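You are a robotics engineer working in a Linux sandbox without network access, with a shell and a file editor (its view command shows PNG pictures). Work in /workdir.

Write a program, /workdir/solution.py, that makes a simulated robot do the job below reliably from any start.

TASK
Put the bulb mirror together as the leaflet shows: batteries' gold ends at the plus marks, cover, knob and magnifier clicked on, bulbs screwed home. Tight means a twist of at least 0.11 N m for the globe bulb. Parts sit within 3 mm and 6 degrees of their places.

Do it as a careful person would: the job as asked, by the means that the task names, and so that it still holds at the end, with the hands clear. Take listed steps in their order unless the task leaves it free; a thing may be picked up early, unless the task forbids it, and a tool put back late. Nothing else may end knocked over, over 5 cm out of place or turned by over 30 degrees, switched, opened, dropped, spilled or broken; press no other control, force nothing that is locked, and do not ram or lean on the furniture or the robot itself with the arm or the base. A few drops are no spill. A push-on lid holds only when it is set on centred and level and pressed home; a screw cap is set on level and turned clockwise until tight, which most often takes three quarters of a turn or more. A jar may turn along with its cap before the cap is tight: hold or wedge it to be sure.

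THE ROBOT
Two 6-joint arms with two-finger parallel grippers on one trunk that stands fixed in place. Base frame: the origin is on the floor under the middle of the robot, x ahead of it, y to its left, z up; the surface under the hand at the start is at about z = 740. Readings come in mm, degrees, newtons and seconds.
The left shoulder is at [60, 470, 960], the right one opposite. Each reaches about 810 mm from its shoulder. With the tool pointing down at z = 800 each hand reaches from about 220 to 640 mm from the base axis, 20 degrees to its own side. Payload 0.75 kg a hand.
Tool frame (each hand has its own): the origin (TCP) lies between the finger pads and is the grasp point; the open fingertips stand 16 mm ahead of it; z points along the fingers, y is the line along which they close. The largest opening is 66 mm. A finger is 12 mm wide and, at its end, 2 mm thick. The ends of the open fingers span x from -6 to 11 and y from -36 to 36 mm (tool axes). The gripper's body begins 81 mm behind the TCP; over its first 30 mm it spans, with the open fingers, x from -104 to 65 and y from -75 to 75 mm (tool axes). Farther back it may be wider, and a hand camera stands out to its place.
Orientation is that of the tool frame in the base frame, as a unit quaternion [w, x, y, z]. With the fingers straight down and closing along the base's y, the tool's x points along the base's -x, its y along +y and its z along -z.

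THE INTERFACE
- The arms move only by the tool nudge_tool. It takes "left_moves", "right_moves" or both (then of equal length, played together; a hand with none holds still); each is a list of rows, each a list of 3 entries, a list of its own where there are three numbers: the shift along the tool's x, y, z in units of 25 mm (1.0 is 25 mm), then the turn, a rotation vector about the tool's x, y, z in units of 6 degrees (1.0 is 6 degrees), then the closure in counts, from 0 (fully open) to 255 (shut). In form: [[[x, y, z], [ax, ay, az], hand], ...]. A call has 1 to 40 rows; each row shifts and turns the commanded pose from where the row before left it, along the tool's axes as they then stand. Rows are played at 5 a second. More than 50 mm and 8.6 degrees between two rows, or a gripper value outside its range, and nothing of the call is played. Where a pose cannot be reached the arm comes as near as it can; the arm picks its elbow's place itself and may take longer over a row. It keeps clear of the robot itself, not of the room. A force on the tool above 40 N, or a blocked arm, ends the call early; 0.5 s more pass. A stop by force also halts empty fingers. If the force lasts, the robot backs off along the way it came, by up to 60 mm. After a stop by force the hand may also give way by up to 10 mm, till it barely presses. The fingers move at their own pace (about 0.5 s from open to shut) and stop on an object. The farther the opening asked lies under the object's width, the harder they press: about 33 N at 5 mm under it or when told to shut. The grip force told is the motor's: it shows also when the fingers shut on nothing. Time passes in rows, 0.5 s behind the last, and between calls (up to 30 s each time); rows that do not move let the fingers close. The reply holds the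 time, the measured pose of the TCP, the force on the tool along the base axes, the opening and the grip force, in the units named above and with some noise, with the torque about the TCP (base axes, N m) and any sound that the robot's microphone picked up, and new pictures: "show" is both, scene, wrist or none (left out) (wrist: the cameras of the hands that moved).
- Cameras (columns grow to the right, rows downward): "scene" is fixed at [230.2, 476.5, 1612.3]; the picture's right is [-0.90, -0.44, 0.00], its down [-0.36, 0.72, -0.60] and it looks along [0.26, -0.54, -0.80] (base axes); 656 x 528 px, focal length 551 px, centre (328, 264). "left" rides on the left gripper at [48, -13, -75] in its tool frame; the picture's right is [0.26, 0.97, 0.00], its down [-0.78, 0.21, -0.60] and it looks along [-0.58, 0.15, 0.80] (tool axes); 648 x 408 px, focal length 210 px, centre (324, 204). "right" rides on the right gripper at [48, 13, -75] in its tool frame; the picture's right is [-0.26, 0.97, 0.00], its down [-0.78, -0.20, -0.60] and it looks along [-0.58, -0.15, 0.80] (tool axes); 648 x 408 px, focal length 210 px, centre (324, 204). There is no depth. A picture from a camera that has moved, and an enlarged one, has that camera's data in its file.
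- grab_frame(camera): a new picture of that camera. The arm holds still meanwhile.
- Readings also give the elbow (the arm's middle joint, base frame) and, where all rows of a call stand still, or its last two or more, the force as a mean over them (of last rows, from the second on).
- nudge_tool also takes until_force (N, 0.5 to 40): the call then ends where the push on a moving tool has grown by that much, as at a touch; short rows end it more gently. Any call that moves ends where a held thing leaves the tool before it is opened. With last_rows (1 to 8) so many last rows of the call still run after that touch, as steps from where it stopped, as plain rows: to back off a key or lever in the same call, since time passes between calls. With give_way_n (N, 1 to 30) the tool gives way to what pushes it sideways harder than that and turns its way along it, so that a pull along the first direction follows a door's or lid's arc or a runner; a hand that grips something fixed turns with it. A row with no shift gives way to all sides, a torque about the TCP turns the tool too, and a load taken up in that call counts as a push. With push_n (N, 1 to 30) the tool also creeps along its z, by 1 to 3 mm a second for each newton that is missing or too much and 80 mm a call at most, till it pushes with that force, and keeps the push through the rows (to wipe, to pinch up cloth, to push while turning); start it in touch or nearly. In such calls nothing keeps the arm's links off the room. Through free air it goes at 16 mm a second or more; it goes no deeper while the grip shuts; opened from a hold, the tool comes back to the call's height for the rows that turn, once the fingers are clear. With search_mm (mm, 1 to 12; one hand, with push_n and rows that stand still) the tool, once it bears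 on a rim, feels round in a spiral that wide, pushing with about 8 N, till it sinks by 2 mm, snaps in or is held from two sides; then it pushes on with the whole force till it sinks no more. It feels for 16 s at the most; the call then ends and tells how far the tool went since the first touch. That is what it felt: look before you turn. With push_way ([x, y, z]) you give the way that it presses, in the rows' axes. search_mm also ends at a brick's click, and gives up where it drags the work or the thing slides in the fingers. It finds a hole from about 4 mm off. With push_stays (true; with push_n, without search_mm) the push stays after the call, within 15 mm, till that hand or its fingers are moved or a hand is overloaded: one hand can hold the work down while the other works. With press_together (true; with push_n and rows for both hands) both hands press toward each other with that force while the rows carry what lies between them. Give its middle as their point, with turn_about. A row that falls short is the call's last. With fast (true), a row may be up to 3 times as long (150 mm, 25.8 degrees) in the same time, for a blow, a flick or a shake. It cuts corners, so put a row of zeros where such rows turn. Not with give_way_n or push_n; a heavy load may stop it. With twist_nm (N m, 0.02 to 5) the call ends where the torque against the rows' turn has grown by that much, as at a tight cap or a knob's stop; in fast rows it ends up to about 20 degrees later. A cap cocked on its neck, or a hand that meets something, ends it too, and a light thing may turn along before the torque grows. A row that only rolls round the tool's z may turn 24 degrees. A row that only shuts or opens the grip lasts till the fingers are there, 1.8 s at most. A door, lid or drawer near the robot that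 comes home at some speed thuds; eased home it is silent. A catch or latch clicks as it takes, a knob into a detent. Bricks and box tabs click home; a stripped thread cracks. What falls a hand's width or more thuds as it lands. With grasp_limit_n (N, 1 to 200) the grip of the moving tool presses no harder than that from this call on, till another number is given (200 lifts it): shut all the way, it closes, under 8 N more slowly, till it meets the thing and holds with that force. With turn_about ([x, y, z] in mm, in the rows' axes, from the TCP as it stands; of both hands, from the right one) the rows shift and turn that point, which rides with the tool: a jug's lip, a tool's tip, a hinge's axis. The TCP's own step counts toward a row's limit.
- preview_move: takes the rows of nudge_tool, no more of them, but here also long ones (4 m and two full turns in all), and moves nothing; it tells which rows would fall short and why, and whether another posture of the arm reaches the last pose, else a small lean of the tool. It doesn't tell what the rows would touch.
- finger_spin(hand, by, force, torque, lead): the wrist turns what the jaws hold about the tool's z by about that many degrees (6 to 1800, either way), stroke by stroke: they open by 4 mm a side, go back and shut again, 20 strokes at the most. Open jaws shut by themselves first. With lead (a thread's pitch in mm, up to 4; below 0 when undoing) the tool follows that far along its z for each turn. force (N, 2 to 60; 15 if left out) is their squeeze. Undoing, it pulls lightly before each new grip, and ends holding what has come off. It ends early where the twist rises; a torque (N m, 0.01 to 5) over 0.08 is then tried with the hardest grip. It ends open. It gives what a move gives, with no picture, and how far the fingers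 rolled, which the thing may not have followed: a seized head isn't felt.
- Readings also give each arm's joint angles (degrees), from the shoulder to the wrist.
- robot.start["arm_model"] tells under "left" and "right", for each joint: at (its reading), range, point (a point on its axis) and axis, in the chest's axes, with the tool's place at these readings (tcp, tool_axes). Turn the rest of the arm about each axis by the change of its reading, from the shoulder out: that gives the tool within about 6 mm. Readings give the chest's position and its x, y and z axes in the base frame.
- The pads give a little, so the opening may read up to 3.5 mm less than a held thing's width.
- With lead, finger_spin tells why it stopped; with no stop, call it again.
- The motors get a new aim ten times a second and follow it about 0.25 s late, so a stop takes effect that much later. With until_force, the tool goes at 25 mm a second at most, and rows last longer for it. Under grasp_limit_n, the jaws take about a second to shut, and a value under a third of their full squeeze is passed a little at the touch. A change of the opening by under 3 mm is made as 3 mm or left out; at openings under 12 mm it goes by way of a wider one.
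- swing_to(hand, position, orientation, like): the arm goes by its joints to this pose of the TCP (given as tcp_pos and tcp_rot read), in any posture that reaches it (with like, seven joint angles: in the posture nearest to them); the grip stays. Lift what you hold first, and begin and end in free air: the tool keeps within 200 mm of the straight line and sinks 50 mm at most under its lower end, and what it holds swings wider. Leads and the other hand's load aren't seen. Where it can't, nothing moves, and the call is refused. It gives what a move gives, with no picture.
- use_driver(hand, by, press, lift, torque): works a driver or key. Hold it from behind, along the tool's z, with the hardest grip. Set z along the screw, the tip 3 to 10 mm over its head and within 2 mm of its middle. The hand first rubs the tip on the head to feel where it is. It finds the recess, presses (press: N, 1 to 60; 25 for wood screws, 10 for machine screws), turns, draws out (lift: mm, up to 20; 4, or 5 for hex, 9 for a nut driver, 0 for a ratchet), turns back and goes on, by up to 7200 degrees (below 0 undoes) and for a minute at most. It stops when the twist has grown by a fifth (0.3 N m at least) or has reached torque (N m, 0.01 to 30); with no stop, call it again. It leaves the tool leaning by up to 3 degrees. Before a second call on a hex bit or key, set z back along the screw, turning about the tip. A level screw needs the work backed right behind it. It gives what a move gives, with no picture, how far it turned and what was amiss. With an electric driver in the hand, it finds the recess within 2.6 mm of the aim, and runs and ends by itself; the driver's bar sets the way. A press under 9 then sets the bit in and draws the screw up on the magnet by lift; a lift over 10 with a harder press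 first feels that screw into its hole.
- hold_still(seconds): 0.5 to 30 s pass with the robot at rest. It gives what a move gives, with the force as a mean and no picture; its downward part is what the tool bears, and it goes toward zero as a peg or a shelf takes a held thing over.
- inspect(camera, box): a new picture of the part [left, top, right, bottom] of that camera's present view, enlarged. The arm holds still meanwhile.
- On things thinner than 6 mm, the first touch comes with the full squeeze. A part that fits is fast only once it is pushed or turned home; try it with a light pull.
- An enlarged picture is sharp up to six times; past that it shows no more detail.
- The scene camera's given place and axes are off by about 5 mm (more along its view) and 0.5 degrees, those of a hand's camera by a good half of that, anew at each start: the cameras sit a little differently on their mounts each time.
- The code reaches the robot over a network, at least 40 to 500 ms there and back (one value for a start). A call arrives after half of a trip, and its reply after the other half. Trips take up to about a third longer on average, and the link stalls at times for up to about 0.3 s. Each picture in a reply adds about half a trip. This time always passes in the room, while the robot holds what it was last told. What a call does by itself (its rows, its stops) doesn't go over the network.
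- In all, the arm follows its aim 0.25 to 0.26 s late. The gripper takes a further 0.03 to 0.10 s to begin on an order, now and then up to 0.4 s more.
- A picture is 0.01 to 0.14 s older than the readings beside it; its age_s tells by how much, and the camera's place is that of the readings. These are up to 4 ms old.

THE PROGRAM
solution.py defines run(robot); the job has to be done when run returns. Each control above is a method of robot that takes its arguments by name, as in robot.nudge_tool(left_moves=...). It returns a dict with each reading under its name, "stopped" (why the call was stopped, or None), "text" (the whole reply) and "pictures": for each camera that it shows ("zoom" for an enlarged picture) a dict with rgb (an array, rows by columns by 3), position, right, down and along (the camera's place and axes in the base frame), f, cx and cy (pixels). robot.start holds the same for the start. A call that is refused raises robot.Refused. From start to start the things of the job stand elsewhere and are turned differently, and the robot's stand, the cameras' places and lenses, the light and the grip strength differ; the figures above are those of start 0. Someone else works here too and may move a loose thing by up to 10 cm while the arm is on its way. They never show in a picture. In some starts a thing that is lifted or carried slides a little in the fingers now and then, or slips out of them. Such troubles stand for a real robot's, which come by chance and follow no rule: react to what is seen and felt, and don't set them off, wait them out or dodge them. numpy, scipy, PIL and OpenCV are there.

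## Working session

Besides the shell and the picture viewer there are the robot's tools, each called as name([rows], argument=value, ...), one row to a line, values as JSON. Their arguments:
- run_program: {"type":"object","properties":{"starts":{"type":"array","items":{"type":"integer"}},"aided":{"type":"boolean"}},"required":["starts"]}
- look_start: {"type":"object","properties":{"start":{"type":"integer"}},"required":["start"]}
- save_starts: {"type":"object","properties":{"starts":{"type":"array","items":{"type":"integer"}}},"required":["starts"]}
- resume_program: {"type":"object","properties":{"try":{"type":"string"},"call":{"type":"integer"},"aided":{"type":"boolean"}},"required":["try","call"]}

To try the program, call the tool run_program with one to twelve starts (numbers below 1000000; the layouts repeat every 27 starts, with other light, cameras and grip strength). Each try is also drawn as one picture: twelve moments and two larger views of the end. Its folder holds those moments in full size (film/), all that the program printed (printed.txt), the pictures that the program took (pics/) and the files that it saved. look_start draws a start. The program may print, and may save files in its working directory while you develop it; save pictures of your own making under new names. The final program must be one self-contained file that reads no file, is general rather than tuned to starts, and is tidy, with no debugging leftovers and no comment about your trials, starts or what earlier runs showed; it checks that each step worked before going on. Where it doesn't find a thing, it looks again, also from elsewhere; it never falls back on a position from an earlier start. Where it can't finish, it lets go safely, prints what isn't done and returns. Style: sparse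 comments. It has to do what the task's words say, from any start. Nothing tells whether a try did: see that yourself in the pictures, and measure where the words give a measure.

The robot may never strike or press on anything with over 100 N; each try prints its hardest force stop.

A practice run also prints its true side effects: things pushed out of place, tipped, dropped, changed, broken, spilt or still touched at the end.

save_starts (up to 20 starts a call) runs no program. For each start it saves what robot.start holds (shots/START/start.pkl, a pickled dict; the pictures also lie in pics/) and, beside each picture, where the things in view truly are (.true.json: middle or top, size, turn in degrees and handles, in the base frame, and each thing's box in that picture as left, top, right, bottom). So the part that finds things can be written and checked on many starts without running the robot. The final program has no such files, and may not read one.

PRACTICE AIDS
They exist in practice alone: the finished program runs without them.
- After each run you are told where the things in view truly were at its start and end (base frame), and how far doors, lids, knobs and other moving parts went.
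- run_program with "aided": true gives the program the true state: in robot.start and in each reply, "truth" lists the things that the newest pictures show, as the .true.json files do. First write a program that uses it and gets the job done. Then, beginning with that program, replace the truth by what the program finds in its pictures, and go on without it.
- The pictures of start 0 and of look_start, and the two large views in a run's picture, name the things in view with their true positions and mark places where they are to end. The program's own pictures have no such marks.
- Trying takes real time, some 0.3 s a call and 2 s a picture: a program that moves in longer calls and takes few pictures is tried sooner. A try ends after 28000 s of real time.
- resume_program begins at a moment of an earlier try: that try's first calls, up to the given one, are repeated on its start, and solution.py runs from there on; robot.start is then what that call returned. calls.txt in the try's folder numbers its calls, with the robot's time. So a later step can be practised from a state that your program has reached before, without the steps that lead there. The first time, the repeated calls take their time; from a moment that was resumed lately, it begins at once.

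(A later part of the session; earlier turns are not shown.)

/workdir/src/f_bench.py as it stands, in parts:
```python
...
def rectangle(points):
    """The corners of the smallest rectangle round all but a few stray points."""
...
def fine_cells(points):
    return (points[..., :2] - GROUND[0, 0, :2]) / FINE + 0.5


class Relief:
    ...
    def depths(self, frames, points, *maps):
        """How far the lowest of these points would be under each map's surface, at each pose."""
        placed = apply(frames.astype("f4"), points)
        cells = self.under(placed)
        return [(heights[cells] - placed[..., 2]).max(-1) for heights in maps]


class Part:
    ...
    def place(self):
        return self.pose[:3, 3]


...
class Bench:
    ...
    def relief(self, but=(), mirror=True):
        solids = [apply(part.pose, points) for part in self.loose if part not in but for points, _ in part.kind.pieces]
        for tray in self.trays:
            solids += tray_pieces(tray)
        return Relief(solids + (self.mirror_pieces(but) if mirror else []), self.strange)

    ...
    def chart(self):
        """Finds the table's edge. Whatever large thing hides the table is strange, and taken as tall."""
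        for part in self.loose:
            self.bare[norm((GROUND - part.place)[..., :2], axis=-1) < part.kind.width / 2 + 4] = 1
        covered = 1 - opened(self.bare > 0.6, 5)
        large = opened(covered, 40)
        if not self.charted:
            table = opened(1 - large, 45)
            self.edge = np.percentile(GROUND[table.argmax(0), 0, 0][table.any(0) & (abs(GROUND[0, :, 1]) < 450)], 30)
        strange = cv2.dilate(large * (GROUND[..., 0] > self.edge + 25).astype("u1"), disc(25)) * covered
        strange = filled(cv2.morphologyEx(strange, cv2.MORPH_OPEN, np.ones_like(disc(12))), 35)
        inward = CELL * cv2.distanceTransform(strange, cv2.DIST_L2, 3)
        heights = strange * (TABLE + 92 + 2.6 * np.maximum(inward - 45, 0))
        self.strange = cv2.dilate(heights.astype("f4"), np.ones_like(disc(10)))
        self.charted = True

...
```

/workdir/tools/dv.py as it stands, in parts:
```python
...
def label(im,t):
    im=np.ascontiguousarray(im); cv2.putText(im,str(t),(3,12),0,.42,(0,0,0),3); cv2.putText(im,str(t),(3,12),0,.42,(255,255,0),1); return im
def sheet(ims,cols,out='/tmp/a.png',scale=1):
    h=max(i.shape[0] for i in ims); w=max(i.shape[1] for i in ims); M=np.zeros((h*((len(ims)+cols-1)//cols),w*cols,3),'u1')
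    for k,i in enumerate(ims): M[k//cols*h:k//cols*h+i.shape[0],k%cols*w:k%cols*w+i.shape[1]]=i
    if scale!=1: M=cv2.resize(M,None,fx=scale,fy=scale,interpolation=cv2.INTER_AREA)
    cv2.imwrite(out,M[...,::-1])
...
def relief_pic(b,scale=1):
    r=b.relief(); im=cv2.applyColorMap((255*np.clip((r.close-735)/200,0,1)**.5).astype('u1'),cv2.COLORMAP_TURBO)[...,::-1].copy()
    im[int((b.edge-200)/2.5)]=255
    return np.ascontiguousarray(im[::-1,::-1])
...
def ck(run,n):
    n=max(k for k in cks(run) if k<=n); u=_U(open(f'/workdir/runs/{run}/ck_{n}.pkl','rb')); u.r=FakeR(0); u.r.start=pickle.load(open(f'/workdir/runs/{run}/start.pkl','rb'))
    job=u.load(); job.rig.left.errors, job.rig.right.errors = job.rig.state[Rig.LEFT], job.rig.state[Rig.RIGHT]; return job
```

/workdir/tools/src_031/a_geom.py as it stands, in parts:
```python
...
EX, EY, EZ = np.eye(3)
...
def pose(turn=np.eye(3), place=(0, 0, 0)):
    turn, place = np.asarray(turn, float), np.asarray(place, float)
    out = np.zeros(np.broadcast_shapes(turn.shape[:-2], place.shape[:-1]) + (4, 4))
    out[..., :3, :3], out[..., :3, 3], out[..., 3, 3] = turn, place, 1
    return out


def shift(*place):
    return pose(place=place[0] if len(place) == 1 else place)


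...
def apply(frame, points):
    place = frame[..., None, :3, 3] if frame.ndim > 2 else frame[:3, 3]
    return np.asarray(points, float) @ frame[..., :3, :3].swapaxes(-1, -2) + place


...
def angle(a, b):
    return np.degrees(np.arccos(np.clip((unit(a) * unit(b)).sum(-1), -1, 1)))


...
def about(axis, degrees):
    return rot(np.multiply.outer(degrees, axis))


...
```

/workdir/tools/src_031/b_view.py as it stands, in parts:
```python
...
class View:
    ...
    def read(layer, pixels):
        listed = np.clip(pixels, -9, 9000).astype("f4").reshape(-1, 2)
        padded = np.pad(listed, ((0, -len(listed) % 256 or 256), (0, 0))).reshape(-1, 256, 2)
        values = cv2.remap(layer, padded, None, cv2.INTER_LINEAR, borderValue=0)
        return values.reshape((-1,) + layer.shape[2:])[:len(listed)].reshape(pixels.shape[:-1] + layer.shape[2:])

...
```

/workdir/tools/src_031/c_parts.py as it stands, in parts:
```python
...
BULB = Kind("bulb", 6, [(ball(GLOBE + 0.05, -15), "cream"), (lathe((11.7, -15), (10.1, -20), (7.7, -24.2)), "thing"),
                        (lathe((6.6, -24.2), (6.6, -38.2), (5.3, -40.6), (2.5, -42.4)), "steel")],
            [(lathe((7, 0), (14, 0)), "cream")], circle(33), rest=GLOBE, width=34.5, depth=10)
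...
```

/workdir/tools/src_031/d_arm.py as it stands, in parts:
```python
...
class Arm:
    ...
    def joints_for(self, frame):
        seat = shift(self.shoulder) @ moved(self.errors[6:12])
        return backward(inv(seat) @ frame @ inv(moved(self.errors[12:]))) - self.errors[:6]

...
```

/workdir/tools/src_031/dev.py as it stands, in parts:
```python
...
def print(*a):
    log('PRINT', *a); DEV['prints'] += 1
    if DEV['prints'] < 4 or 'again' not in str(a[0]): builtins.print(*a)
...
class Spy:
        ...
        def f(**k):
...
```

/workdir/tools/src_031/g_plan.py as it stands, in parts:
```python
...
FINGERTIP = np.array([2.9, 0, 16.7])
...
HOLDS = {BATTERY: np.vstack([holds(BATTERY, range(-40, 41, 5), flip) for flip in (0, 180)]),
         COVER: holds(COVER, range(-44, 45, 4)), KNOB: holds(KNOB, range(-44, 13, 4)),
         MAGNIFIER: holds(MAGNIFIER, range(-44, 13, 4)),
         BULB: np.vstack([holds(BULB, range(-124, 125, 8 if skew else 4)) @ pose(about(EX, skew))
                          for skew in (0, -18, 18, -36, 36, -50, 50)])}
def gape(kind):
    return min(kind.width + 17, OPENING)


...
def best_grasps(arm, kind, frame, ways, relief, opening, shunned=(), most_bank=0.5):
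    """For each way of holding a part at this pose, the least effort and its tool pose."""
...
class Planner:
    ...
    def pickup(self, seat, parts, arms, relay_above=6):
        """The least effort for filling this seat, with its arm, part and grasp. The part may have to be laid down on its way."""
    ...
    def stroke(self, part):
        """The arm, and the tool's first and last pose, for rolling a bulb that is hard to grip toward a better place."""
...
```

View /tmp/a.png

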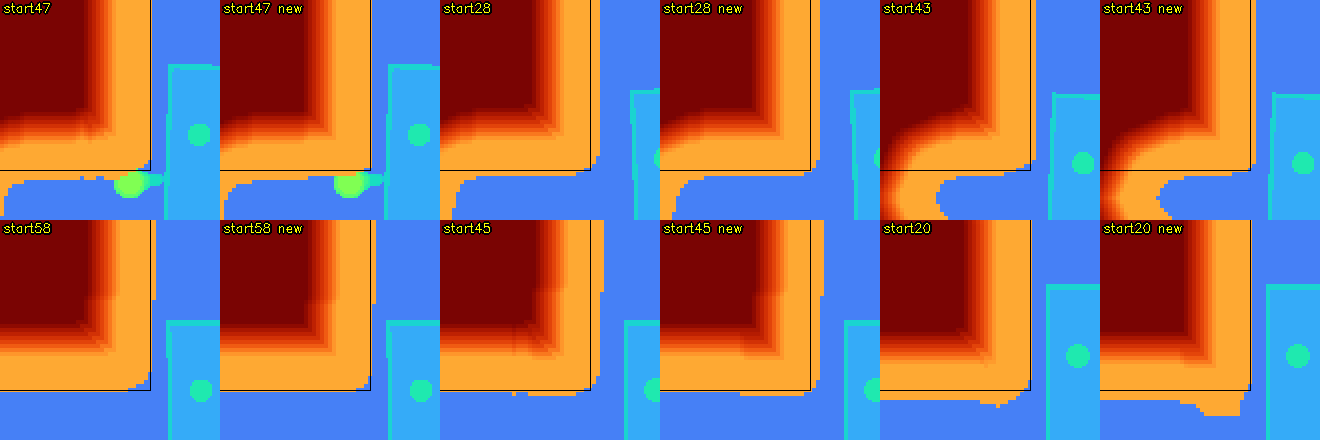

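```bash
cd /workdir && sed -i 's/np.ones_like(disc(12))/np.ones_like(disc(15))/' src/f_bench.py && cat > /tmp/t.py <<'E'
exec(open('/workdir/tools/dv.py').read())
ims=[]
for run,n in (('031_start47',70),('031_start47',700),('031_start47',727),('030_start20',70),('030_start20',720),('031_start28',600)):
    job=ck(run,n); b=job.bench
    tub=np.array([740 if b.edge>320 else 690,520,0.])
    for new in (0,1):
        if new: b.chart()
        im=relief_pic(b); H,W=im.shape[:2]; S=2
        im=cv2.resize(im,None,fx=S,fy=S,interpolation=cv2.INTER_NEAREST)
        def px(p):
            c=fine_cells(np.array(p,float)); return (int((W-1-c[1]+.5)*S),int((H-1-c[0]+.5)*S))
        cv2.rectangle(im,px(tub+[-125,-160,0]),px(tub+[125,160,0]),(0,0,0),1)
        x,y=px(tub+[-125,-160,0]); ims.append(label(im[y-170:y+50,x-150:x+70].copy(),run[-7:]+f' {n}'+' new'*new))
        if new:
            part=min(b.loose,key=lambda p:norm(p.place[:2]-[600,380])) if b.loose else None
            if part is not None and part.kind is BULB:
                rel=b.relief(but=[part]); c,f=best_grasps(job.rig.left,BULB,part.pose,HOLDS[BULB],rel,gape(BULB)); print(run,n,part.place,'cost',c.min(),'tilt',angle(f[c.argmin()][:3,2],-EZ),job.rig.left.joints_for(f[c.argmin()]).round(), 'stroke',job.planner.stroke(part) is not None)
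sheet(ims,6)
E
python3 /tmp/t.py
```

```text
031_start47 70 [572.49 278.02 762.69] cost 0.07382909535049594 tilt 10.261453131149091 [-23.  58. 117.   5.  48.   1.] stroke False
031_start47 700 [592.34 386.95 758.93] cost 9.260997589370312 tilt 32.157578352891996 [ -3.  51.  96. -46.  24.  35.] stroke True
031_start47 727 [599.19 385.51 758.38] cost 12.107594415516996 tilt 31.37214425366274 [ -3.  53. 100. -42.  28.  25.] stroke False
030_start20 70 [590.4  386.21 758.71] cost 9.569271920914323 tilt 30.31672695033055 [  -4.   51.   95.  -41.   23. -154.] stroke False
031_start28 600 [618.86 213.33 763.27] cost 0.4040839162064323 tilt 28.203507587695857 [-27.  62. 121.  17.  34. -29.] stroke False
```

View /tmp/a.png

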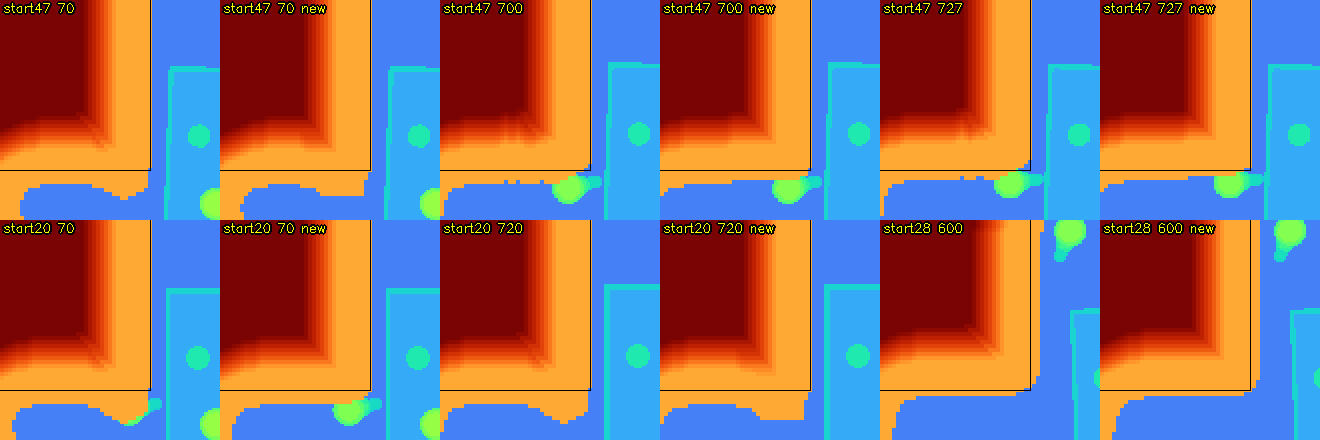

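```bash
cd /workdir && awk -F'[][ ]' '$2>=655 && $2<=727' runs/031_start47/log.txt | grep -v " mirror [lr]" | grep -v "rolled\|fit bulb share 0.[89]" | cut -c1-150
```

```text
[655 1252] fit bulb held share 0.79 hits 119 change [0.2 -0.6 -0.1 0.4 0.1 0.3] true-est [1.4 -3.5 -0.5] tilt 0/0
[655 1252] cap score 1.60 change [0.2 0.8 -0. ] true-est [1.9 -3.7 -0.1] tilt 0/0
[660 1260] settle x4 z 787.0 elbow 148 tilt 56 off [-0.9 -0.7 -0.5] F [-3.8 8.4 2.3] w 35.2
[663 1263] lower x3 z 775.0 elbow 148 tilt 56 off [0.5 0. -0.5] F [-6.7 11.3 3.9] w 35.2
[664 1264] bear2 from -0.5 off [0.7 -0.5 -0.8] F [-1.5 2.7 9.6] w 35.2
[667 1268] SCREW_HOME right bulb 2 right 
[671 1280] fit bulb share 1.00 hits 106 change [-0.3 -0.1 0.2 -0.4 -0.4 3.5] true-est [1.7 -3.9 0.5] tilt 0/0
[697 1336] text: nudge_tool stopped in row 20 (right hand): the torque grew by the amount asked
[704 1347] text: nudge_tool stopped in row 8 (right hand): the torque grew by the amount asked
[710 1354] fit bulb share 1.00 hits 115 change [0. 0.1 -0.1 0.2 -0.1 -4.1] true-est [1.7 -4. 0.1] tilt 0/0
[710 1354] FETCH right bulb 3
[710 1354] pickup right bulb 3 cost 19.1 left [592.3 387. 758.9] tilt 26 q [-7. 50. 96. -20. 21. 164.]
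[710 1354] ROLL_OUT left 
[713 1369] loose bu(592,388)
[714 1369] fit bulb share 0.71 hits 119 change [-0.4 -0.5 0. 0.3 -0. -0.2] true-est [3.9 -5.3 0.7] tilt 72/68
[720 1378] settle x4 z 784.6 elbow 103 tilt 28 off [1. 0.1 0.8] F [0.1 0.1 2.7] w 0.0
[723 1381] lower x3 z 774.6 elbow 103 tilt 28 off [1.2 0.3 1.7] F [1.1 0.5 2.5] w 0.0
[725 1386] SEARCH_ROUND left 
[727 1395] loose bu(599,386)
[727 1395] FETCH right bulb 3
[727 1395] pickup right bulb 3 cost 19.2 left [599.2 385.5 758.4] tilt 29 q [-9. 51. 96. -8. 16. -28.]
```

```bash
cd /workdir && cat > /tmp/t.py <<'E'
exec(open('/workdir/tools/dv.py').read())
for run,n in (('031_start47',710),('031_start47',727),('030_start20',70)):
    job=ck(run,n); b=job.bench; b.chart()
    part=min(b.loose,key=lambda p:norm(p.place[:2]-[600,380])); s=job.planner.stroke(part)
    print(run,n,part.place,part.pose[:3,2], s and apply(s[1],FINGERTIP[None])[:,0])
    rel=b.relief(but=[part]); apex=apply(part.pose,-62*EZ)
    for deg in (0,-35,35):
        after = pose(about(EZ, deg), apex) @ shift(-apex) @ part.pose
        print('  ',deg,after[:3,3],best_grasps(job.rig.left,BULB,after,HOLDS[BULB],rel,gape(BULB))[0].min(),rel.depths(after[None], BULB.hull[::7], rel.close)[0][0])
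    if n>100:
        seat=[s for s in b.seats if not s.done][0]; r=job.planner.pickup(seat,[part],job.arms); print('   pickup',r[0],r[1].side,angle(r[3][:3,2],-EZ),r[1].joints_for(r[3]).round())
E
python3 /tmp/t.py
```

```text
031_start47 710 [592.34 386.95 758.93] [-0.23  0.93  0.29] [[599.19 391.09 774.93]
 [582.92 381.27 774.93]]
   0 [592.34 386.95 758.93] 9.26081584616316 87.83614773393049
   -35 [627.97 384.53 758.93] 99.0 91.90379108243269
   35 [561.76 368.5  758.93] 0.6414912369457708 7.971489588669442
   pickup 20.180714327256062 left 32.15757835289202 [  -3.   51.   94.  -48.   23. -143.]
031_start47 727 [599.19 385.51 758.38] [-0.11  0.96  0.27] None
   0 [599.19 385.51 758.38] 12.107594415516996 89.78312264101169
   -35 [634.47 378.65 758.38] 99.0 92.5082782465314
   35 [566.35 370.9  758.38] 0.6753117375610466 9.857773765213665
   pickup 21.87004390454812 left 31.37214425366274 [ -3.  53. 100. -42.  28.  25.]
030_start20 70 [590.4  386.21 758.71] [-0.19  0.93  0.31] None
   0 [590.4  386.21 758.71] 9.569271920914323 90.63555181443553
   -35 [625.65 382.68 758.71] 99.0 92.04965622406837
   35 [559.5  368.87 758.71] 0.6027086014124586 8.372753785225655
```

```bash
cd /workdir && cat src/a_geom.py src/b_view.py
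```

```text
"""Assembles the bulb mirror: batteries, cover, knob, magnifier, then the six bulbs."""
import math
import re

import cv2
import numpy as np
from numpy.linalg import inv, norm
from scipy.spatial.transform import Rotation

EX, EY, EZ = np.eye(3)
TABLE = 740.0
CHANCE = np.random.default_rng(0)


# ---------------------------------------------------------------- geometry (mm, degrees)

def rot(vector):
    vector = np.radians(np.asarray(vector, float))
    size = norm(vector, axis=-1)[..., None, None]
    cross = np.cross(np.eye(3), vector[..., None, :])
    return np.eye(3) + np.sinc(size / math.pi) * cross + np.sinc(size / math.tau) ** 2 / 2 * cross @ cross


def rotvec(matrix):
    return np.degrees(Rotation.from_matrix(matrix[..., :3, :3]).as_rotvec())


def pose(turn=np.eye(3), place=(0, 0, 0)):
    turn, place = np.asarray(turn, float), np.asarray(place, float)
    out = np.zeros(np.broadcast_shapes(turn.shape[:-2], place.shape[:-1]) + (4, 4))
    out[..., :3, :3], out[..., :3, 3], out[..., 3, 3] = turn, place, 1
    return out


def shift(*place):
    return pose(place=place[0] if len(place) == 1 else place)


def moved(step):
    """The pose of a step: three turns, then three shifts."""
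    step = np.asarray(step, float)
    return pose(rot(step[..., :3]), step[..., 3:])


def step_of(frame):
    return np.concatenate([rotvec(frame), frame[..., :3, 3]], -1)


def apply(frame, points):
    place = frame[..., None, :3, 3] if frame.ndim > 2 else frame[:3, 3]
    return np.asarray(points, float) @ frame[..., :3, :3].swapaxes(-1, -2) + place


def slopes_of(function, x, nudge=0.01):
    return np.column_stack([(function(x + d) - function(x - d)) / (2 * nudge) for d in nudge * np.eye(len(x))])


def unit(v):
    v = np.asarray(v, float)
    return v / np.maximum(norm(v, axis=-1, keepdims=True), 1e-9)


def angle(a, b):
    return np.degrees(np.arccos(np.clip((unit(a) * unit(b)).sum(-1), -1, 1)))


def wrap(degrees):
    return (degrees + 180) % 360 - 180


def heading(v):
    return np.degrees(np.arctan2(v[..., 1], v[..., 0]))


def swing(a, b):
    """The least rotation that takes direction a to direction b."""
    return rot(unit(np.cross(a, np.add(b, [1e-7, 2e-7, 0]))) * angle(a, b)[..., None])


def about(axis, degrees):
    return rot(np.multiply.outer(degrees, axis))


def flat(x, y, z, turn):
    return pose(about(EZ, turn), [x, y, z])


# ---------------------------------------------------------------- pictures and edge fitting

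CELL = 5.0
GROUND = np.stack(np.meshgrid(np.arange(200, 880, CELL), np.arange(-780, 680, CELL), [TABLE], indexing="ij"), -1)[:, :, 0]


def ramp(x, low, high):
    return np.clip((x - low) / (high - low), 0, 1)


def glare(light):
    return ramp(light, 232, 246)


def ground(red, blue, light):
    lit = np.maximum(ramp(light, 25, 45), ramp(red, -0.05, -0.12))
    return ramp(red, 0.045, 0.02) * ramp(abs(blue), 0.07, 0.04) * lit * (1 - glare(light))


# How like each colour a pixel is, from its redness, blueness and brightness.
COLOURS = {
    "ground": ground,
    "thing": lambda r, b, v: 1 - ground(r, b, v),
    "tray": lambda r, b, v: ramp(r, -0.13, -0.25) * ramp(abs(b), 0.12, 0.06),
    "copper": lambda r, b, v: ramp(r, 0.12, 0.22) * ramp(r - b, 0.22, 0.38) * ramp(b + r, -0.2, -0.08) * ramp(v, 25, 45),
    "white": lambda r, b, v: ramp(r, -0.03, 0.02) * ramp(r - b, 0.26, 0.16) * ramp(v, 95, 135),
    "grey": lambda r, b, v: ramp(r, -0.03, 0.03) * ramp(r - b, 0.3, 0.2),
    "dark": lambda r, b, v: ramp(v, 105, 75) * ramp(r, -0.12, -0.04) * ramp(abs(b), 0.25, 0.15),
    "steel": lambda r, b, v: np.maximum((1 - ground(r, b, v)) * ramp(abs(b), 0.1, 0.06) * ramp(r, 0.2, 0.14), glare(v)),
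    "cream": lambda r, b, v: np.maximum(ramp(b, -0.04, -0.08) * ramp(r, 0.26, 0.19) * ramp(b, -0.3, -0.22), glare(v)),
    "salmon": lambda r, b, v: np.maximum(ramp(r + v / 1500, 0.2, 0.27) * ramp(b, -0.03, -0.07) * ramp(b, -0.28, -0.2), glare(v)),
    "amber": lambda r, b, v: np.maximum(ramp(b, -0.1, -0.2) * ramp(b, -0.6, -0.45), glare(v)),
    "navy": lambda r, b, v: ramp(b, 0.08, 0.2),
    "gold": lambda r, b, v: ramp(b, -0.2, -0.4),
}


class View:
    """A picture with its camera. Colours are told apart against the table's colour."""

    def __init__(self, picture, frame=None, balance=(1, 1, 1)):
        self.frame = self.given(picture) if frame is None else frame
        self.f = picture["f"]
        self.centre = np.array([picture["cx"], picture["cy"]]) - 0.5
        self.raw = picture["rgb"]
        self.height, self.width = self.raw.shape[:2]
        self.image = cv2.GaussianBlur(self.raw.astype("f4"), (0, 0), 0.8)
        self.white = max(228, self.image[..., 1].max())
        self.free = np.ones(self.raw.shape[:2], "f4")
        self.balance, self.layers = np.array(balance, "f4"), {}

    @staticmethod
    def given(picture):
        u, _, v = np.linalg.svd(np.column_stack([picture[k] for k in ("right", "down", "along")]))
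        return pose(u @ v, picture["position"])

    @property
    def eye(self):
        return self.frame[:3, 3]

    def depth(self, points):
        return (points - self.eye) @ self.frame[:3, 2]

    def project(self, points):
        local = (points - self.eye) @ self.frame[:3, :3]
        return self.centre + self.f * local[..., :2] / np.maximum(local[..., 2:], 1.0)

    def ray(self, pixels):
        slant = (np.asarray(pixels, float) - self.centre) / self.f
        return np.concatenate([slant, np.ones_like(slant[..., :1])], -1) @ self.frame[:3, :3].T

    def on_plane(self, pixels, z):
        ray = self.ray(pixels)
        return self.eye + ray * (z - self.eye[2]) / np.minimum(ray[..., 2:], -1e-3)

    @staticmethod
    def read(layer, pixels):
        listed = np.clip(pixels, -9, 9000).astype("f4").reshape(-1, 2)
        padded = np.pad(listed, ((0, -len(listed) % 256 or 256), (0, 0))).reshape(-1, 256, 2)
        values = cv2.remap(layer, padded, None, cv2.INTER_LINEAR, borderValue=0)
        return values.reshape((-1,) + layer.shape[2:])[:len(listed)].reshape(pixels.shape[:-1] + layer.shape[2:])

    def sees(self, points):
        return self.read(self.free, self.project(points)) * (self.depth(points) > 15) > 0.99

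    def hide(self, points, margin=2):
        """Leaves the outline of these points out of all fits."""
        points = points[self.depth(points) > 3]
        if len(points) > 2:
            hull = cv2.convexHull(np.clip(self.project(points), -2e4, 2e4).round().astype("i4"))
            cv2.fillConvexPoly(self.free, hull, 0)
            cv2.polylines(self.free, [hull], True, 0, max(1, int(2 * margin)))

    def hide_all(self, bodies, margin=2):
        for points in bodies:
            self.hide(points, margin)

    def table_colour(self):
        colours = self.read(self.image, self.project(GROUND[GROUND[..., 0] > 350])) + 4
        red = np.log(colours[:, 0] / colours[:, 1])
        colours = colours[(colours[:, 1] > 95) & (colours[:, 1] < 225) & (red > -0.25) & (red < 0.07)]
        return np.median(colours / colours[:, 1:2], axis=0)

    def hues(self, colours):
        """Redness and blueness as log ratios to green, and brightness."""
        logs = np.log((colours + 4) / self.balance)
        return logs[..., 0] - logs[..., 1], logs[..., 2] - logs[..., 1], colours[..., 1] * 255 / self.white

    def likeness(self, colour, colours):
        return COLOURS[colour](*self.hues(colours)) if colour else np.ones(colours.shape[:-1])

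    def layer(self, colour):
        if colour not in self.layers:
            self.layers[colour] = self.likeness(colour, self.image).astype("f4")
        return self.layers[colour]

    def scale(self, point):
        """Pixels to the mm at this point."""
        return self.f / max(self.depth(point), 30)


def outline(view, points, spacing):
    """Evenly spaced points on the outline of a convex body, each with the way the outline runs."""
    pixels = view.project(points)
    ring = cv2.convexHull(pixels.astype("f4"), clockwise=True, returnPoints=False)[:, 0]
    a, b = ring, np.roll(ring, -1)
    lengths = norm(pixels[b] - pixels[a], axis=1) + 1e-6
    ends = np.cumsum(lengths)
    marks = np.linspace(0, ends[-1], int(np.clip(ends[-1] / spacing, 16, 160)), endpoint=False) + 1e-3
    k = np.minimum(np.searchsorted(ends, marks), len(ends) - 1)
    share = 1 - (ends[k] - marks) / lengths[k]
    way = points[b[k]] - points[a[k]]
    return points[a[k]] + way * share[:, None], unit(way)


def across(view, points, ways):
    """Where edge points show in the picture, with the ways along and out of the edge there."""
    pixels = view.project(points)
    along = unit(view.project(points + 0.05 * ways) - pixels)
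    return pixels, along, np.column_stack([-along[:, 1], along[:, 0]])


def beside(view, points, ways, mm):
    """Points that show this far outside an edge."""
    pixels, _, out = across(view, points, ways)
    depth = view.depth(points)[:, None]
    return view.eye + view.ray(pixels + mm * out * view.f / depth) * depth


def find_edges(view, points, ways, style, span):
    """Looks across each model edge for the picture's edge.

    style = (colour inside, colour outside, weights of the step in red, green and blue going out).
    """
    inside, outside, step = style
    pixels, along, out = across(view, points, ways)
    steps = np.arange(-2 * span - 8, 2 * span + 9) / 2
    line = pixels[:, None] + out[:, None] * steps[:, None]
    colours = sum(view.read(view.image, line + k * along[:, None]) for k in (-1.2, 0, 1.2)) / 3
    free = view.read(view.free, line) > 0.99
    change = colours[:, 10:-6] - colours[:, 6:-10]
    contrast = change @ step if step else norm(change, axis=2) / 1.7
    within, beyond = view.likeness(inside, colours), 1.0
    if outside == "other":
        beyond = 1 - 0.9 * np.minimum(within[:, 12:-4], within[:, 15:-1])
    elif outside:
        beyond = view.likeness(outside, colours)
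        beyond = np.maximum(beyond[:, 12:-4], beyond[:, 15:-1])
    within = np.maximum.reduce([within[:, 1:-15], within[:, 3:-13], within[:, 5:-11]])
    peak = np.zeros_like(contrast, bool)
    peak[:, 1:-1] = (contrast[:, 1:-1] >= contrast[:, :-2]) & (contrast[:, 1:-1] > contrast[:, 2:])
    offsets = steps[8:-8]
    score = np.sqrt(np.clip(contrast - 4, 0, 50)) * within * beyond * (1 - 0.45 * (offsets / span) ** 2)
    score *= peak & free[:, 4:-12] & free[:, 12:-4]
    rows, k = np.arange(len(points)), np.clip(score.argmax(1), 1, len(offsets) - 2)
    a, b, c = contrast[rows, k - 1], contrast[rows, k], contrast[rows, k + 1]
    offset = offsets[k] + 0.5 * np.clip(0.5 * (c - a) / np.maximum(2 * b - a - c, 1e-6), -1, 1)
    seen = view.sees(points)
    return pixels + out * offset[:, None], out, seen & (score[rows, k] > 0.8), seen


def spread_of(slack):
    return slack if np.ndim(slack) == 2 else np.diag(np.square(slack, dtype=float))


class Fit:
    """The pose of a model that best lays its edges on those of one or more views.

    slack: how far the guess may be off, in degrees about and mm along the model's axes.
    """

    def __init__(self, views, model, guess, slack, spans=(8, 5, 3, 2), start=None):
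        self.pose = guess if start is None else start
        prior = inv(spread_of(slack))
        for span in spans:
            pairs = self._match(views, model, span)
            for _ in range(3):
                slopes, errors = self._errors(pairs)
                weights = 1 / (1 + (errors / (0.3 * span)) ** 2) ** 2
                self.firmness = 0.35 * (slopes.T * weights) @ slopes / (0.25 * span) ** 2 + prior
                pull = 0.35 * (slopes.T * weights) @ errors / (0.25 * span) ** 2
                pull -= prior @ step_of(inv(guess) @ self.pose)
                self.pose = self.pose @ moved(np.linalg.solve(self.firmness, pull))
        errors = self._errors(pairs)[1]
        self.hits = int((abs(errors) < 0.55 * spans[-1]).sum())
        self.share = self.hits / max(self.seen, 1)

    def _match(self, views, model, span):
        pairs, self.seen = [], 0
        for view in views:
            for points, ways, style in model(view, self.pose):
                if len(points):
                    found, out, good, seen = find_edges(view, points, ways, style, span)
                    self.seen += int(seen.sum())
                    pairs.append((view, apply(inv(self.pose), points[good]), found[good], out[good]))
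        return pairs

    def _errors(self, pairs):
        slopes, errors = [np.zeros((0, 6))], [np.zeros(0)]
        for view, local, found, out in pairs:
            points = apply(self.pose, local)
            pixels = view.project(points)
            tilt = -((pixels - view.centre) * out).sum(1, keepdims=True)
            push = np.hstack([view.f * out, tilt]) / view.depth(points)[:, None]
            push = push @ view.frame[:3, :3].T @ self.pose[:3, :3]
            slopes.append(np.hstack([np.radians(np.cross(local, push)), push]))
            errors.append(((found - pixels) * out).sum(1))
        return np.vstack(slopes), np.concatenate(errors)

    def doubt(self, point=(0, 0, 0)):
        """Spread in mm of a model point, along the model's axes."""
        slope = np.hstack([np.radians(np.cross(np.eye(3), point)).T, np.eye(3)])
        return np.sqrt(np.diag(slope @ inv(self.firmness) @ slope.T))


def search(view, probes, guess, slack, count=500, rounds=6):
    """The pose near the guess at which model points fall best on their colours.

    probes: (points, layer, weight), each layer being 1 on its colour and 0 off it.
    """
    probes = [(points, (2 * layer - 1) * view.free, weight) for points, layer, weight in probes]
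    prior = spread_of(slack)
    middle, spread = np.zeros(6), prior
    for _ in range(rounds):
        steps = CHANCE.multivariate_normal(middle, spread, count)
        steps[0] = middle
        poses = guess @ moved(steps)
        score = -0.004 * (steps @ inv(prior) * steps).sum(1)
        for points, layer, weight in probes:
            score += weight * view.read(layer, view.project(apply(poses, points))).mean(1)
        best = steps[np.argsort(-score)[:count // 14]]
        middle, spread = best.mean(0), 1.3 * np.cov(best.T) + prior * 1e-3
    return poses[score.argmax()]


def agreement(view, probes, frame):
    """How well model points fall on their colours, from -1 to 1. It is less where over a third is hidden."""
    score = shown = total = 0
    for points, layer, weight in probes:
        pixels = view.project(apply(frame, points))
        free = view.read(view.free, pixels)
        score += weight * ((2 * view.read(layer, pixels) - 1) * free).mean()
        shown, total = shown + weight * free.mean(), total + weight
    return score / max(shown, 0.65 * total)


def sweep(view, probes, z, turns):
    """Level poses all over the table at which model points fall well on their colours, best first."""
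    places = GROUND + (z - TABLE) * EZ
    maps = [view.read((2 * layer - 1) * view.free, view.project(places)) * (view.depth(places) > 15) for _, layer, _ in probes]
    half = int(max(norm(points[:, :2], axis=1).max() for points, _, _ in probes) / CELL) + 1
    scores = np.zeros((len(turns),) + places.shape[:2], "f4")
    for score, turn in zip(scores, turns):
        for (points, _, weight), plan in zip(probes, maps):
            kernel = np.zeros((2 * half + 1,) * 2, "f4")
            cells = (points @ about(EZ, turn).T / CELL).round().astype(int) + half
            np.add.at(kernel, (cells[:, 0], cells[:, 1]), weight / len(points))
            score += cv2.filter2D(plan.astype("f4"), -1, kernel, borderType=cv2.BORDER_CONSTANT)
    score = scores.max(0) / sum(weight for _, _, weight in probes) + CHANCE.uniform(0, 1e-4, places.shape[:2])
    peaks = np.argwhere((score == cv2.dilate(score, np.ones((9, 9)))) & (score > 0.1))
    peaks = sorted(map(tuple, peaks), key=lambda peak: -score[peak])
    return [(flat(*places[i, j], turns[scores[:, i, j].argmax()]), score[i, j]) for i, j in peaks]
```

```bash
cd /workdir && cat src/c_parts.py src/e_rig.py
```

```text
# ---------------------------------------------------------------- the parts

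class Kind:
    """A sort of part. Its origin is the point that the pads take, and its z is up once it is fitted.

    pieces: convex bodies with their colours; inside, around: marks for finding it on the table;
    rest: the origin's height over the surface; depth: where along the tool's z the pads take it.
    """

    def __init__(self, name, count, pieces, inside, around, rest, width, depth, turns=(0,), face=None):
        self.name, self.count, self.pieces, self.inside, self.around = name, count, pieces, inside, around
        self.rest, self.width, self.turns, self.face = rest, width, turns, face
        self.contact = np.array([2.6, 0, depth])
        self.hull = np.vstack([points for points, _ in pieces])
        self.size = norm(self.hull[:, :2], axis=1).max()

    def outlines(self, view, frame):
        nearer = []
        placed = [(apply(frame, points), colour) for points, colour in self.pieces]
        for points, colour in sorted(placed, key=lambda piece: norm(piece[0].mean(0) - view.eye)):
            rim, ways = outline(view, points, max(2, 1.2 * view.scale(points[0])))
            shown = [all(cv2.pointPolygonTest(hull, tuple(pixel), True) < -1 for hull in nearer) for pixel in view.project(rim)]
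            nearer.append(cv2.convexHull(view.project(points).astype("f4")))
            if any(shown):
                yield rim[shown], ways[shown], (colour, "other", None)

    def edges(self, view, frame):
        if self.face is None:
            yield from self.outlines(view, frame)
            return
        yield flat_edge(frame, self.face, unit(self.face * [1, 1, 0]), (None, None, None))
        face = cv2.convexHull(view.project(apply(frame, self.face)).astype("f4"))
        for rim, ways, style in self.outlines(view, frame):
            apart = [cv2.pointPolygonTest(face, tuple(pixel), True) < -3.5 for pixel in view.project(rim)]
            yield rim[apart], ways[apart], style

    def probes(self, view, frame):
        """Marks just inside and outside the part's outline, as it shows at this pose."""
        probes = []
        for rim, ways, (colour, _, _) in self.outlines(view, frame):
            for offsets, layer in (((-1.5, -4), view.layer(colour)), ((1.5, 4), 1 - view.layer(colour))):
                marks = np.vstack([beside(view, rim[::3], ways[::3], mm) for mm in offsets])
                probes.append((apply(inv(frame), marks), layer, len(marks) / 100))
        return probes

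    def seek(self, view, guess, slack):
        return search(view, self.probes(view, guess), guess, slack, count=280, rounds=5)

    def fit(self, views, guess, slack, start=None):
        scale = views[-1].scale(guess[:3, 3])
        return Fit(views, self.edges, guess, slack, [int(np.clip(round(mm * scale), 2, 12)) for mm in (2.4, 1.4, 0.9)], start)


def ball(radius, lowest):
    heights = np.linspace(lowest, radius, 900)
    a = np.arange(900) * math.pi * (3 - 5 ** 0.5)
    ring = np.sqrt(radius ** 2 - heights ** 2)
    return np.vstack([np.column_stack([ring * np.cos(a), ring * np.sin(a), heights]), circle(ring[0], lowest)])


ALONG_X = about(EY, 90).T
GLOBE, BULB_TIP = 19.0, np.array([0, 0, -42.0])
BATTERY = Kind("battery", 2, [(lathe((7, -25), (7, 8)) @ ALONG_X, "navy"), (lathe((7, 8), (7, 23.7)) @ ALONG_X, "gold")],
               [(box((-19, -13, -7, 0), (-2, 2), (0,)), "navy"), (box((13, 16, 19), (-2, 2), (0,)), "gold")],
               rounded(-34, 34, -16, 16, 6, spacing=8)[0], rest=7, width=12.8, depth=12, turns=range(0, 360, 15))
COVER = Kind("cover", 1, [(np.vstack([rounded(-63, 63, -14.5, 14.5, 4, z, 200)[0] for z in (-14, 7.5)]), "salmon")],
             [(rounded(-56, 56, -8, 8, 2, spacing=10)[0], "salmon")],
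             rounded(-78, 78, -30, 30, 8, spacing=12)[0], rest=14, width=28.1, depth=9, turns=range(0, 180, 10))
KNOB = Kind("knob", 1, [(lathe((13.6, -10), (14, 4.5), (12.5, 6)), "amber")], [(lathe((4, 0), (9, 0)), "amber")],
            circle(24), rest=10, width=27, depth=11, face=circle(12.7, 6))
MAGNIFIER = Kind("magnifier", 1, [(lathe((27.5, -4), (28, 5), (27, 6)), "steel")], [(lathe((10, 0), (19, 0), (24, 0)), "steel")],
                 circle(39), rest=14, width=54.5, depth=10, face=circle(26, 6, 72))
BULB = Kind("bulb", 6, [(ball(GLOBE + 0.05, -15), "cream"), (lathe((11.7, -15), (10.1, -20), (7.7, -24.2)), "thing"),
                        (lathe((6.6, -24.2), (6.6, -38.2), (5.3, -40.6), (2.5, -42.4)), "steel")],
            [(lathe((7, 0), (14, 0)), "cream")], circle(33), rest=GLOBE, width=34.5, depth=10)
BARE_GLOBE = Kind("globe", 0, [(ball(GLOBE + 0.05, -GLOBE), "cream")], BULB.inside, BULB.around, GLOBE, 0, 0)
KINDS = (BATTERY, COVER, KNOB, MAGNIFIER, BULB)
LYING, RING_HEIGHT = 73.0, 42.0
CRESTS = -26.7 - 2.85 * np.arange(5)


def stem_score(view, frames):
    """How well a bulb's neck and cap, at each of these poses, cover what sticks out from its globe."""
    stem = 2 * view.layer("thing") - 1
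    globe = apply(frames[0], 1.08 * BARE_GLOBE.hull)
    cv2.fillConvexPoly(stem, cv2.convexHull(view.project(globe).round().astype("i4")), 0)
    inside = np.vstack([circle(r, z, 6) for r, z in ((6, -21), (4, -27), (4, -32), (3, -38))])
    beside = np.vstack([circle(r, z, 8) for r, z in ((13, -29), (12, -37), (3, -48))])
    cover, spill = (view.read(stem * view.free, view.project(apply(frames, points))).mean(1) for points in (inside, beside))
    return cover - 0.6 * spill


def bulb_guess(view, guess, floor):
    """Fits the globe, then tries the bulb standing in a ring and lying every way."""
    slack = (0.01, 0.01, 0.01, 9, 9, 13)
    guess = pose(place=view.on_plane(view.project(guess[:3, 3]), floor + GLOBE + 9))
    globe = BARE_GLOBE.fit([view], guess, slack, BARE_GLOBE.seek(view, guess, slack))
    centre, doubt = globe.pose[:3, 3], globe.doubt()[2] + 2 + 2 / view.scale(guess[:3, 3]) ** 2
    turns = np.array([about(EZ, yaw) @ about(EY, lean) for yaw in range(0, 360, 6) for lean in (LYING, 88)])
    choices = []
    for height, leans in ((floor + GLOBE, turns), (floor + RING_HEIGHT, np.eye(3)[None])):
        frames = pose(leans, view.on_plane(view.project(centre), height))
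        score = stem_score(view, frames) - 0.08 * (angle(leans[:, 2], EZ) > 80) - 0.12 * ((centre[2] - height) / doubt) ** 2
        choices.append((score.max(), frames[score.argmax()]))
    return max(choices, key=lambda choice: choice[0])[1]


def cap_score(view, frame, turns):
    """How well the rings of a bulb's thread and the outlines of its neck and cap show, with the bulb turned by each of these."""
    frames = frame @ pose(turns)

    def read(image, points):
        return view.read(image, view.project(apply(frames, points.reshape(-1, 3)))).reshape(len(frames), *points.shape[:-1], -1)

    ring = 6.35 * about(EZ, heading(apply(inv(frame), view.eye)) + np.arange(-60, 61, 15)) @ EX
    light = np.log(view.image.mean(2) + 20)
    upper, lower = (read(light, ring + (CRESTS[:, None, None] + mm) * EZ)[..., 0] for mm in (0.55, -0.7))
    steps = np.tanh((upper - lower) / 0.15).mean(1)
    score = np.maximum(steps, -0.6 * steps).mean(1)
    for rim, ways, (colour, _, _) in BULB.outlines(view, frame):
        inner, outer = (read(view.image, apply(inv(frame), beside(view, rim[::2], ways[::2], mm))) for mm in (-0.4, 0.4))
        score += {"cream": 0, "thing": 0.6, "steel": 0.8}[colour] * np.tanh(norm(inner - outer, axis=-1) / 35).mean(1)
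    return score


def aim_cap(view, frame):
    """Turns a bulb about its globe till its cap lies on the one in the picture. Gives the pose and its score."""
    for span, step in ((18, 1.0), (1.5, 0.3)):
        turns = rot(box(*[np.arange(-span, span + 0.01, step)] * 2, (0,)))
        score = cap_score(view, frame, turns)
        frame = frame @ pose(turns[score.argmax()])
    return frame, score.max()


def find_cap(view, frame):
    """Turns a lying bulb round if its cap shows clearly better on another side."""
    def turned(degrees):
        return pose(about(EZ, degrees) @ frame[:3, :3], frame[:3, 3])

    frames, scores = zip(*[aim_cap(view, turned(degrees)) for degrees in range(0, 360, 30)])
    if max(scores) < max(scores[0] + 0.4, 1.4):
        return frame
    return turned(heading(frames[np.argmax(scores)][:3, 2]) - heading(frame[:3, 2]))


def rest_slack(kind, frame):
    """How far a part that lies on a known surface may be off a guess."""
    if kind is BULB:
        return (2, 2, 0.01, 4, 4, 2) if frame[2, 2] > 0.9 else (8, 6, 0.01, 2, 4, 4)
    return 0.3, 0.3, 8 if len(kind.turns) > 1 else 0.01, 6, 6, 1.2


def perch_slack(kind):
    """The same for a part on the mirror, where it may lie on something."""
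    return {BATTERY: (0.3, 10, 6, 4, 4, 6), COVER: (6, 5, 4, 4, 4, 6), BULB: (10, 10, 0.01, 5, 5, 5)}.get(kind, (6, 6, 0.01, 4, 4, 5))


def spot(view, kinds, floor_under, background):
    """The loose parts in a view, as (kind, pose, score). Those found are left hidden in it."""
    found = []
    for _ in range(2):
        choices, before = [], len(found)
        for kind in kinds:
            marks = [(points, view.layer(colour), 1 / len(kind.inside)) for points, colour in kind.inside]
            marks.append((kind.around, background, 0.8))
            for guess, _ in sweep(view, marks, TABLE + 3 + kind.rest, kind.turns)[:kind.count + 2]:
                place = guess[:3, 3]
                if norm(place - view.eye) > 2.4 * view.f or angle(view.eye - place, EZ) > 58 or agreement(view, marks, guess) < 0.58:
                    continue
                floor = floor_under(place)
                if kind is BULB:
                    guess = start = bulb_guess(view, guess, floor)
                else:
                    guess = pose(guess[:3, :3], view.on_plane(view.project(place), floor + kind.rest))
                    start = kind.seek(view, guess, rest_slack(kind, guess))
                fit = kind.fit([view], guess, rest_slack(kind, guess), start)
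                choices.append((kind, fit, (BARE_GLOBE if kind is BULB else kind).probes(view, fit.pose)))
        while choices:
            scores = [0.75 * agreement(view, probes, fit.pose) + 0.25 * fit.share for _, fit, probes in choices]
            kind, fit, _ = choices.pop(np.argmax(scores))
            if max(scores) > 0.55:
                found.append((kind, fit.pose, max(scores)))
                hide_part(view, kind, fit.pose)
        kinds = [BULB] if any(kind is BULB for kind, _, _ in found[before:]) else []
    return found


def hide_part(view, kind, frame, margin=2):
    for points, _ in kind.pieces:
        view.hide(apply(frame, points), margin)


# ---------------------------------------------------------------- cameras and their calibration

def mount_by_fingers(arm, view):
    """The hand camera's true place, from where the fingers show in its picture."""
    points, ways = finger_edges(arm.width)
    tool = view.frame @ inv(arm.mount)
    dark = view.layer("dark")
    marks = [apply(inv(tool), beside(view, apply(tool, points), ways @ tool[:3, :3].T, mm)) for mm in (-1, 1, -2.7, 3)]
    start = search(view, list(zip(marks, (dark, 1 - dark) * 2, (1, 1, 0.5, 0.5))), tool, (0.1, 0.1, 0.1, 3, 3, 3))

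    def edges(_, frame):
        yield apply(frame, points), ways @ frame[:3, :3].T, ("dark", None, BRIGHTER)

    fit = Fit([view], edges, start, (0.25, 0.25, 0.25, 4, 4, 4), (4, 3, 2))
    return inv(fit.pose) @ view.frame, fit.share


class Rig:
    """Both arms and the cameras. Every look at the mirror also teaches how far their readings are off."""

    LEFT, RIGHT, SCENE, MIRROR = slice(0, 18), slice(18, 36), slice(36, 42), slice(42, 45)

    def __init__(self, robot):
        self.robot = robot
        self.left, self.right = self.arms = Arm(robot, "left"), Arm(robot, "right")
        self.state = np.zeros(45)
        self.left.errors, self.right.errors = self.state[self.LEFT], self.state[self.RIGHT]
        self.spread = spread_of(np.r_[ARM_DOUBT, ARM_DOUBT, 0.5, 0.5, 0.5, 5, 5, 7, 50, 50, 20])
        self.balance = {name: View(picture).table_colour() for name, picture in robot.start["pictures"].items()}

    def mirror_at(self, state):
        x, y, turn = state[self.MIRROR]
        return flat(x, y, MIRROR_TOP, turn)

    @property
    def mirror(self):
        return self.mirror_at(self.state)

    def expect_mirror(self, frame, doubt):
        self.state[self.MIRROR] = *frame[:2, 3], heading(frame[:, 0])
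        self.spread[self.MIRROR], self.spread[:, self.MIRROR] = 0, 0
        self.doubt_mirror(doubt)

    def doubt_mirror(self, mm):
        self.spread[self.MIRROR, self.MIRROR] += spread_of([mm, mm, mm / 2.5])

    def scene_view(self, picture):
        given = View.given(picture)
        view = View(picture, given @ moved(self.state[self.SCENE]), self.balance["scene"])
        view.frame_at, view.arm = lambda state: given @ moved(state[self.SCENE]), None
        for arm in self.arms:
            for piece in arm_pieces(arm):
                view.hide(piece)
        return view

    def hand_view(self, arm, picture, masked=True):
        q, part = backward(arm.reported(picture)), self.LEFT if arm is self.left else self.RIGHT
        view = View(picture, arm.frame_at(q) @ arm.mount, self.balance[arm.side])
        view.frame_at, view.arm, view.tool = lambda state: arm.frame_at(q, state[part]) @ arm.mount, arm, arm.frame_at(q)
        for piece in fingers(arm.width) if masked else ():
            view.hide(apply(view.tool, piece))
        return view

    def look(self, arm, reply=None):
        reply = reply or arm.call("grab_frame", camera=arm.side)
        view = self.hand_view(arm, reply["pictures"][arm.side])
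        if arm.load:
            hide_part(view, arm.load.kind, view.tool @ arm.load.pose, 5)
        return view

    def overview(self):
        return self.scene_view(self.robot.grab_frame(camera="scene")["pictures"]["scene"])

    def zoom(self, arm, points, most=6):
        """An enlarged picture that holds these points, from a hand's camera or, with no arm, the scene's."""
        name = arm.side if arm else "scene"
        whole = View(self.robot.start["pictures"][name], arm.frame @ arm.mount if arm else None)
        pixels, size = whole.project(points), np.array([whole.width, whole.height])
        half = size / 2 * np.clip((np.ptp(pixels, axis=0) / size).max(), 1 / most, 1)
        middle = np.clip((pixels.min(0) + pixels.max(0)) / 2, half, size - half)
        window = [int(v) for v in np.r_[middle - half, middle + half].round()]
        picture = self.robot.inspect(camera=name, box=window)["pictures"]["zoom"]
        return self.hand_view(arm, picture) if arm else self.scene_view(picture)

    def fit_mirror(self, view, least=0.72):
        """Fits the mirror in a view and learns from it. Gives its pose as this view has it, or None."""
        def misfit(state, seen):
            return step_of(inv(seen) @ inv(view.frame_at(state)) @ self.mirror_at(state))

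        def foresee(state, seen):
            slopes = slopes_of(lambda x: misfit(x, seen), state)
            play = np.r_[JOINT_PLAY, np.zeros(12), JOINT_PLAY, np.zeros(21)]
            return slopes, slopes @ spread_of(play) @ slopes.T + spread_of([0.05, 0.05, 0.05, 0.2, 0.2, 0.2])

        view.frame = view.frame_at(self.state)
        slopes, noise = foresee(self.state, inv(view.frame) @ self.mirror)
        slack = 2 * (slopes @ self.spread @ slopes.T + noise) + spread_of([0.3, 0.3, 0.3, 1, 1, 1])
        fit = Fit([view], mirror_edges, self.mirror, slack)
        for _ in range(3):
            if fit.share < 0.87:
                start = search(view, mirror_probes(view), self.mirror, slack)
                fit = max(fit, Fit([view], mirror_edges, self.mirror, slack, start=start), key=lambda f: f.share)
        view.fit = fit
        if fit.share < least or fit.hits < 40:
            return None
        seen, state = inv(view.frame) @ fit.pose, self.state
        for _ in range(3):
            slopes, noise = foresee(state, seen)
            gain = self.spread @ slopes.T @ inv(slopes @ self.spread @ slopes.T + noise + inv(fit.firmness))
            state = self.state + gain @ (slopes @ (state - self.state) - misfit(state, seen))
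        self.state[:] = state
        self.spread -= gain @ slopes @ self.spread
        view.frame = view.frame_at(state)
        if view.arm:
            view.tool = view.frame @ inv(view.arm.mount)
        return view.frame @ seen

    def parking_place(self, arm):
        """Where the arm hides least of the table from the scene camera."""
        view, choices = View(self.robot.start["pictures"]["scene"]), []
        for place in box((200, 280), arm.sign * np.array([330, 420, 510]), (940, 1020)):
            goal = arm.pointing(place, -EZ)
            view.free[:] = 1
            for piece in arm_pieces(arm, arm.joints_for(goal)):
                view.hide(piece)
            if leeway(arm.joints_for(goal)) > 0:
                choices.append((view.sees(GROUND[WORKPLACE]).mean() + abs(place[1]) * 1e-5, goal))
        return max(choices, key=lambda choice: choice[0])[1]

    def blank_view(self, arm):
        """What the hand's camera sees past its fingers, in the tool's frame."""
        view = View(self.robot.start["pictures"][arm.side], arm.mount)
        for piece in fingers(OPENING):
            view.hide(piece, 6)
        return view

    def viewpoints(self, arm, marks, distance, roll=0, rolls=120):
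        """Poses from which the hand's camera sees these points from about this far, with the fault of each."""
        count, middle, view = 800, marks.mean(0), self.blank_view(arm)
        outward = np.outer(CHANCE.uniform(0, 1.1, count) ** 2, unit((middle - arm.shoulder) * [1, 1, 0]))
        ways = unit(CHANCE.normal(0, 0.2, (count, 3)) * [1, 1, 0] + outward - EZ)
        turns = arm.pointing(middle, ways, roll + CHANCE.uniform(-rolls, rolls, count))[:, :3, :3]
        spots = view.eye + distance * unit(view.ray(CHANCE.uniform([240, 50], [410, 180], (count, 2))))
        frames = pose(turns, middle) @ shift(-spots)
        joints = arm.joints_for(frames)
        fault = 3 * (1 - view.sees(apply(inv(frames), marks)).mean(1)) + angle(ways, -EZ) / 100
        fault += angle((frames @ arm.mount)[:, :3, 3] - middle, EZ) / 60 + abs(joints - arm.q).max(1) / 600
        return frames, fault + 9 * (leeway(joints) < 3)


WORKPLACE = (abs(GROUND[..., 0] - 540) < 230) & (abs(GROUND[..., 1] + 100) < 540)


def arm_pieces(arm, q=None):
    """Convex pieces that together hold the arm."""
    q = arm.q if q is None else q
    tool, elbow = arm.frame_at(q), arm.shoulder + forward(q)[1]
    wrist, ball = apply(tool, -HAND * EZ), 55 * np.vstack([np.eye(3), -np.eye(3), box(*[(-0.6, 0.6)] * 3)])
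    return [np.vstack([arm.shoulder + 1.3 * ball, elbow + ball]), np.vstack([elbow + ball, wrist + ball]),
            apply(tool, box((-104, 70), (-75, 75), (-170, -70))), apply(tool, box((-20, 20), (-50, 50), (-70, 17)))]
```

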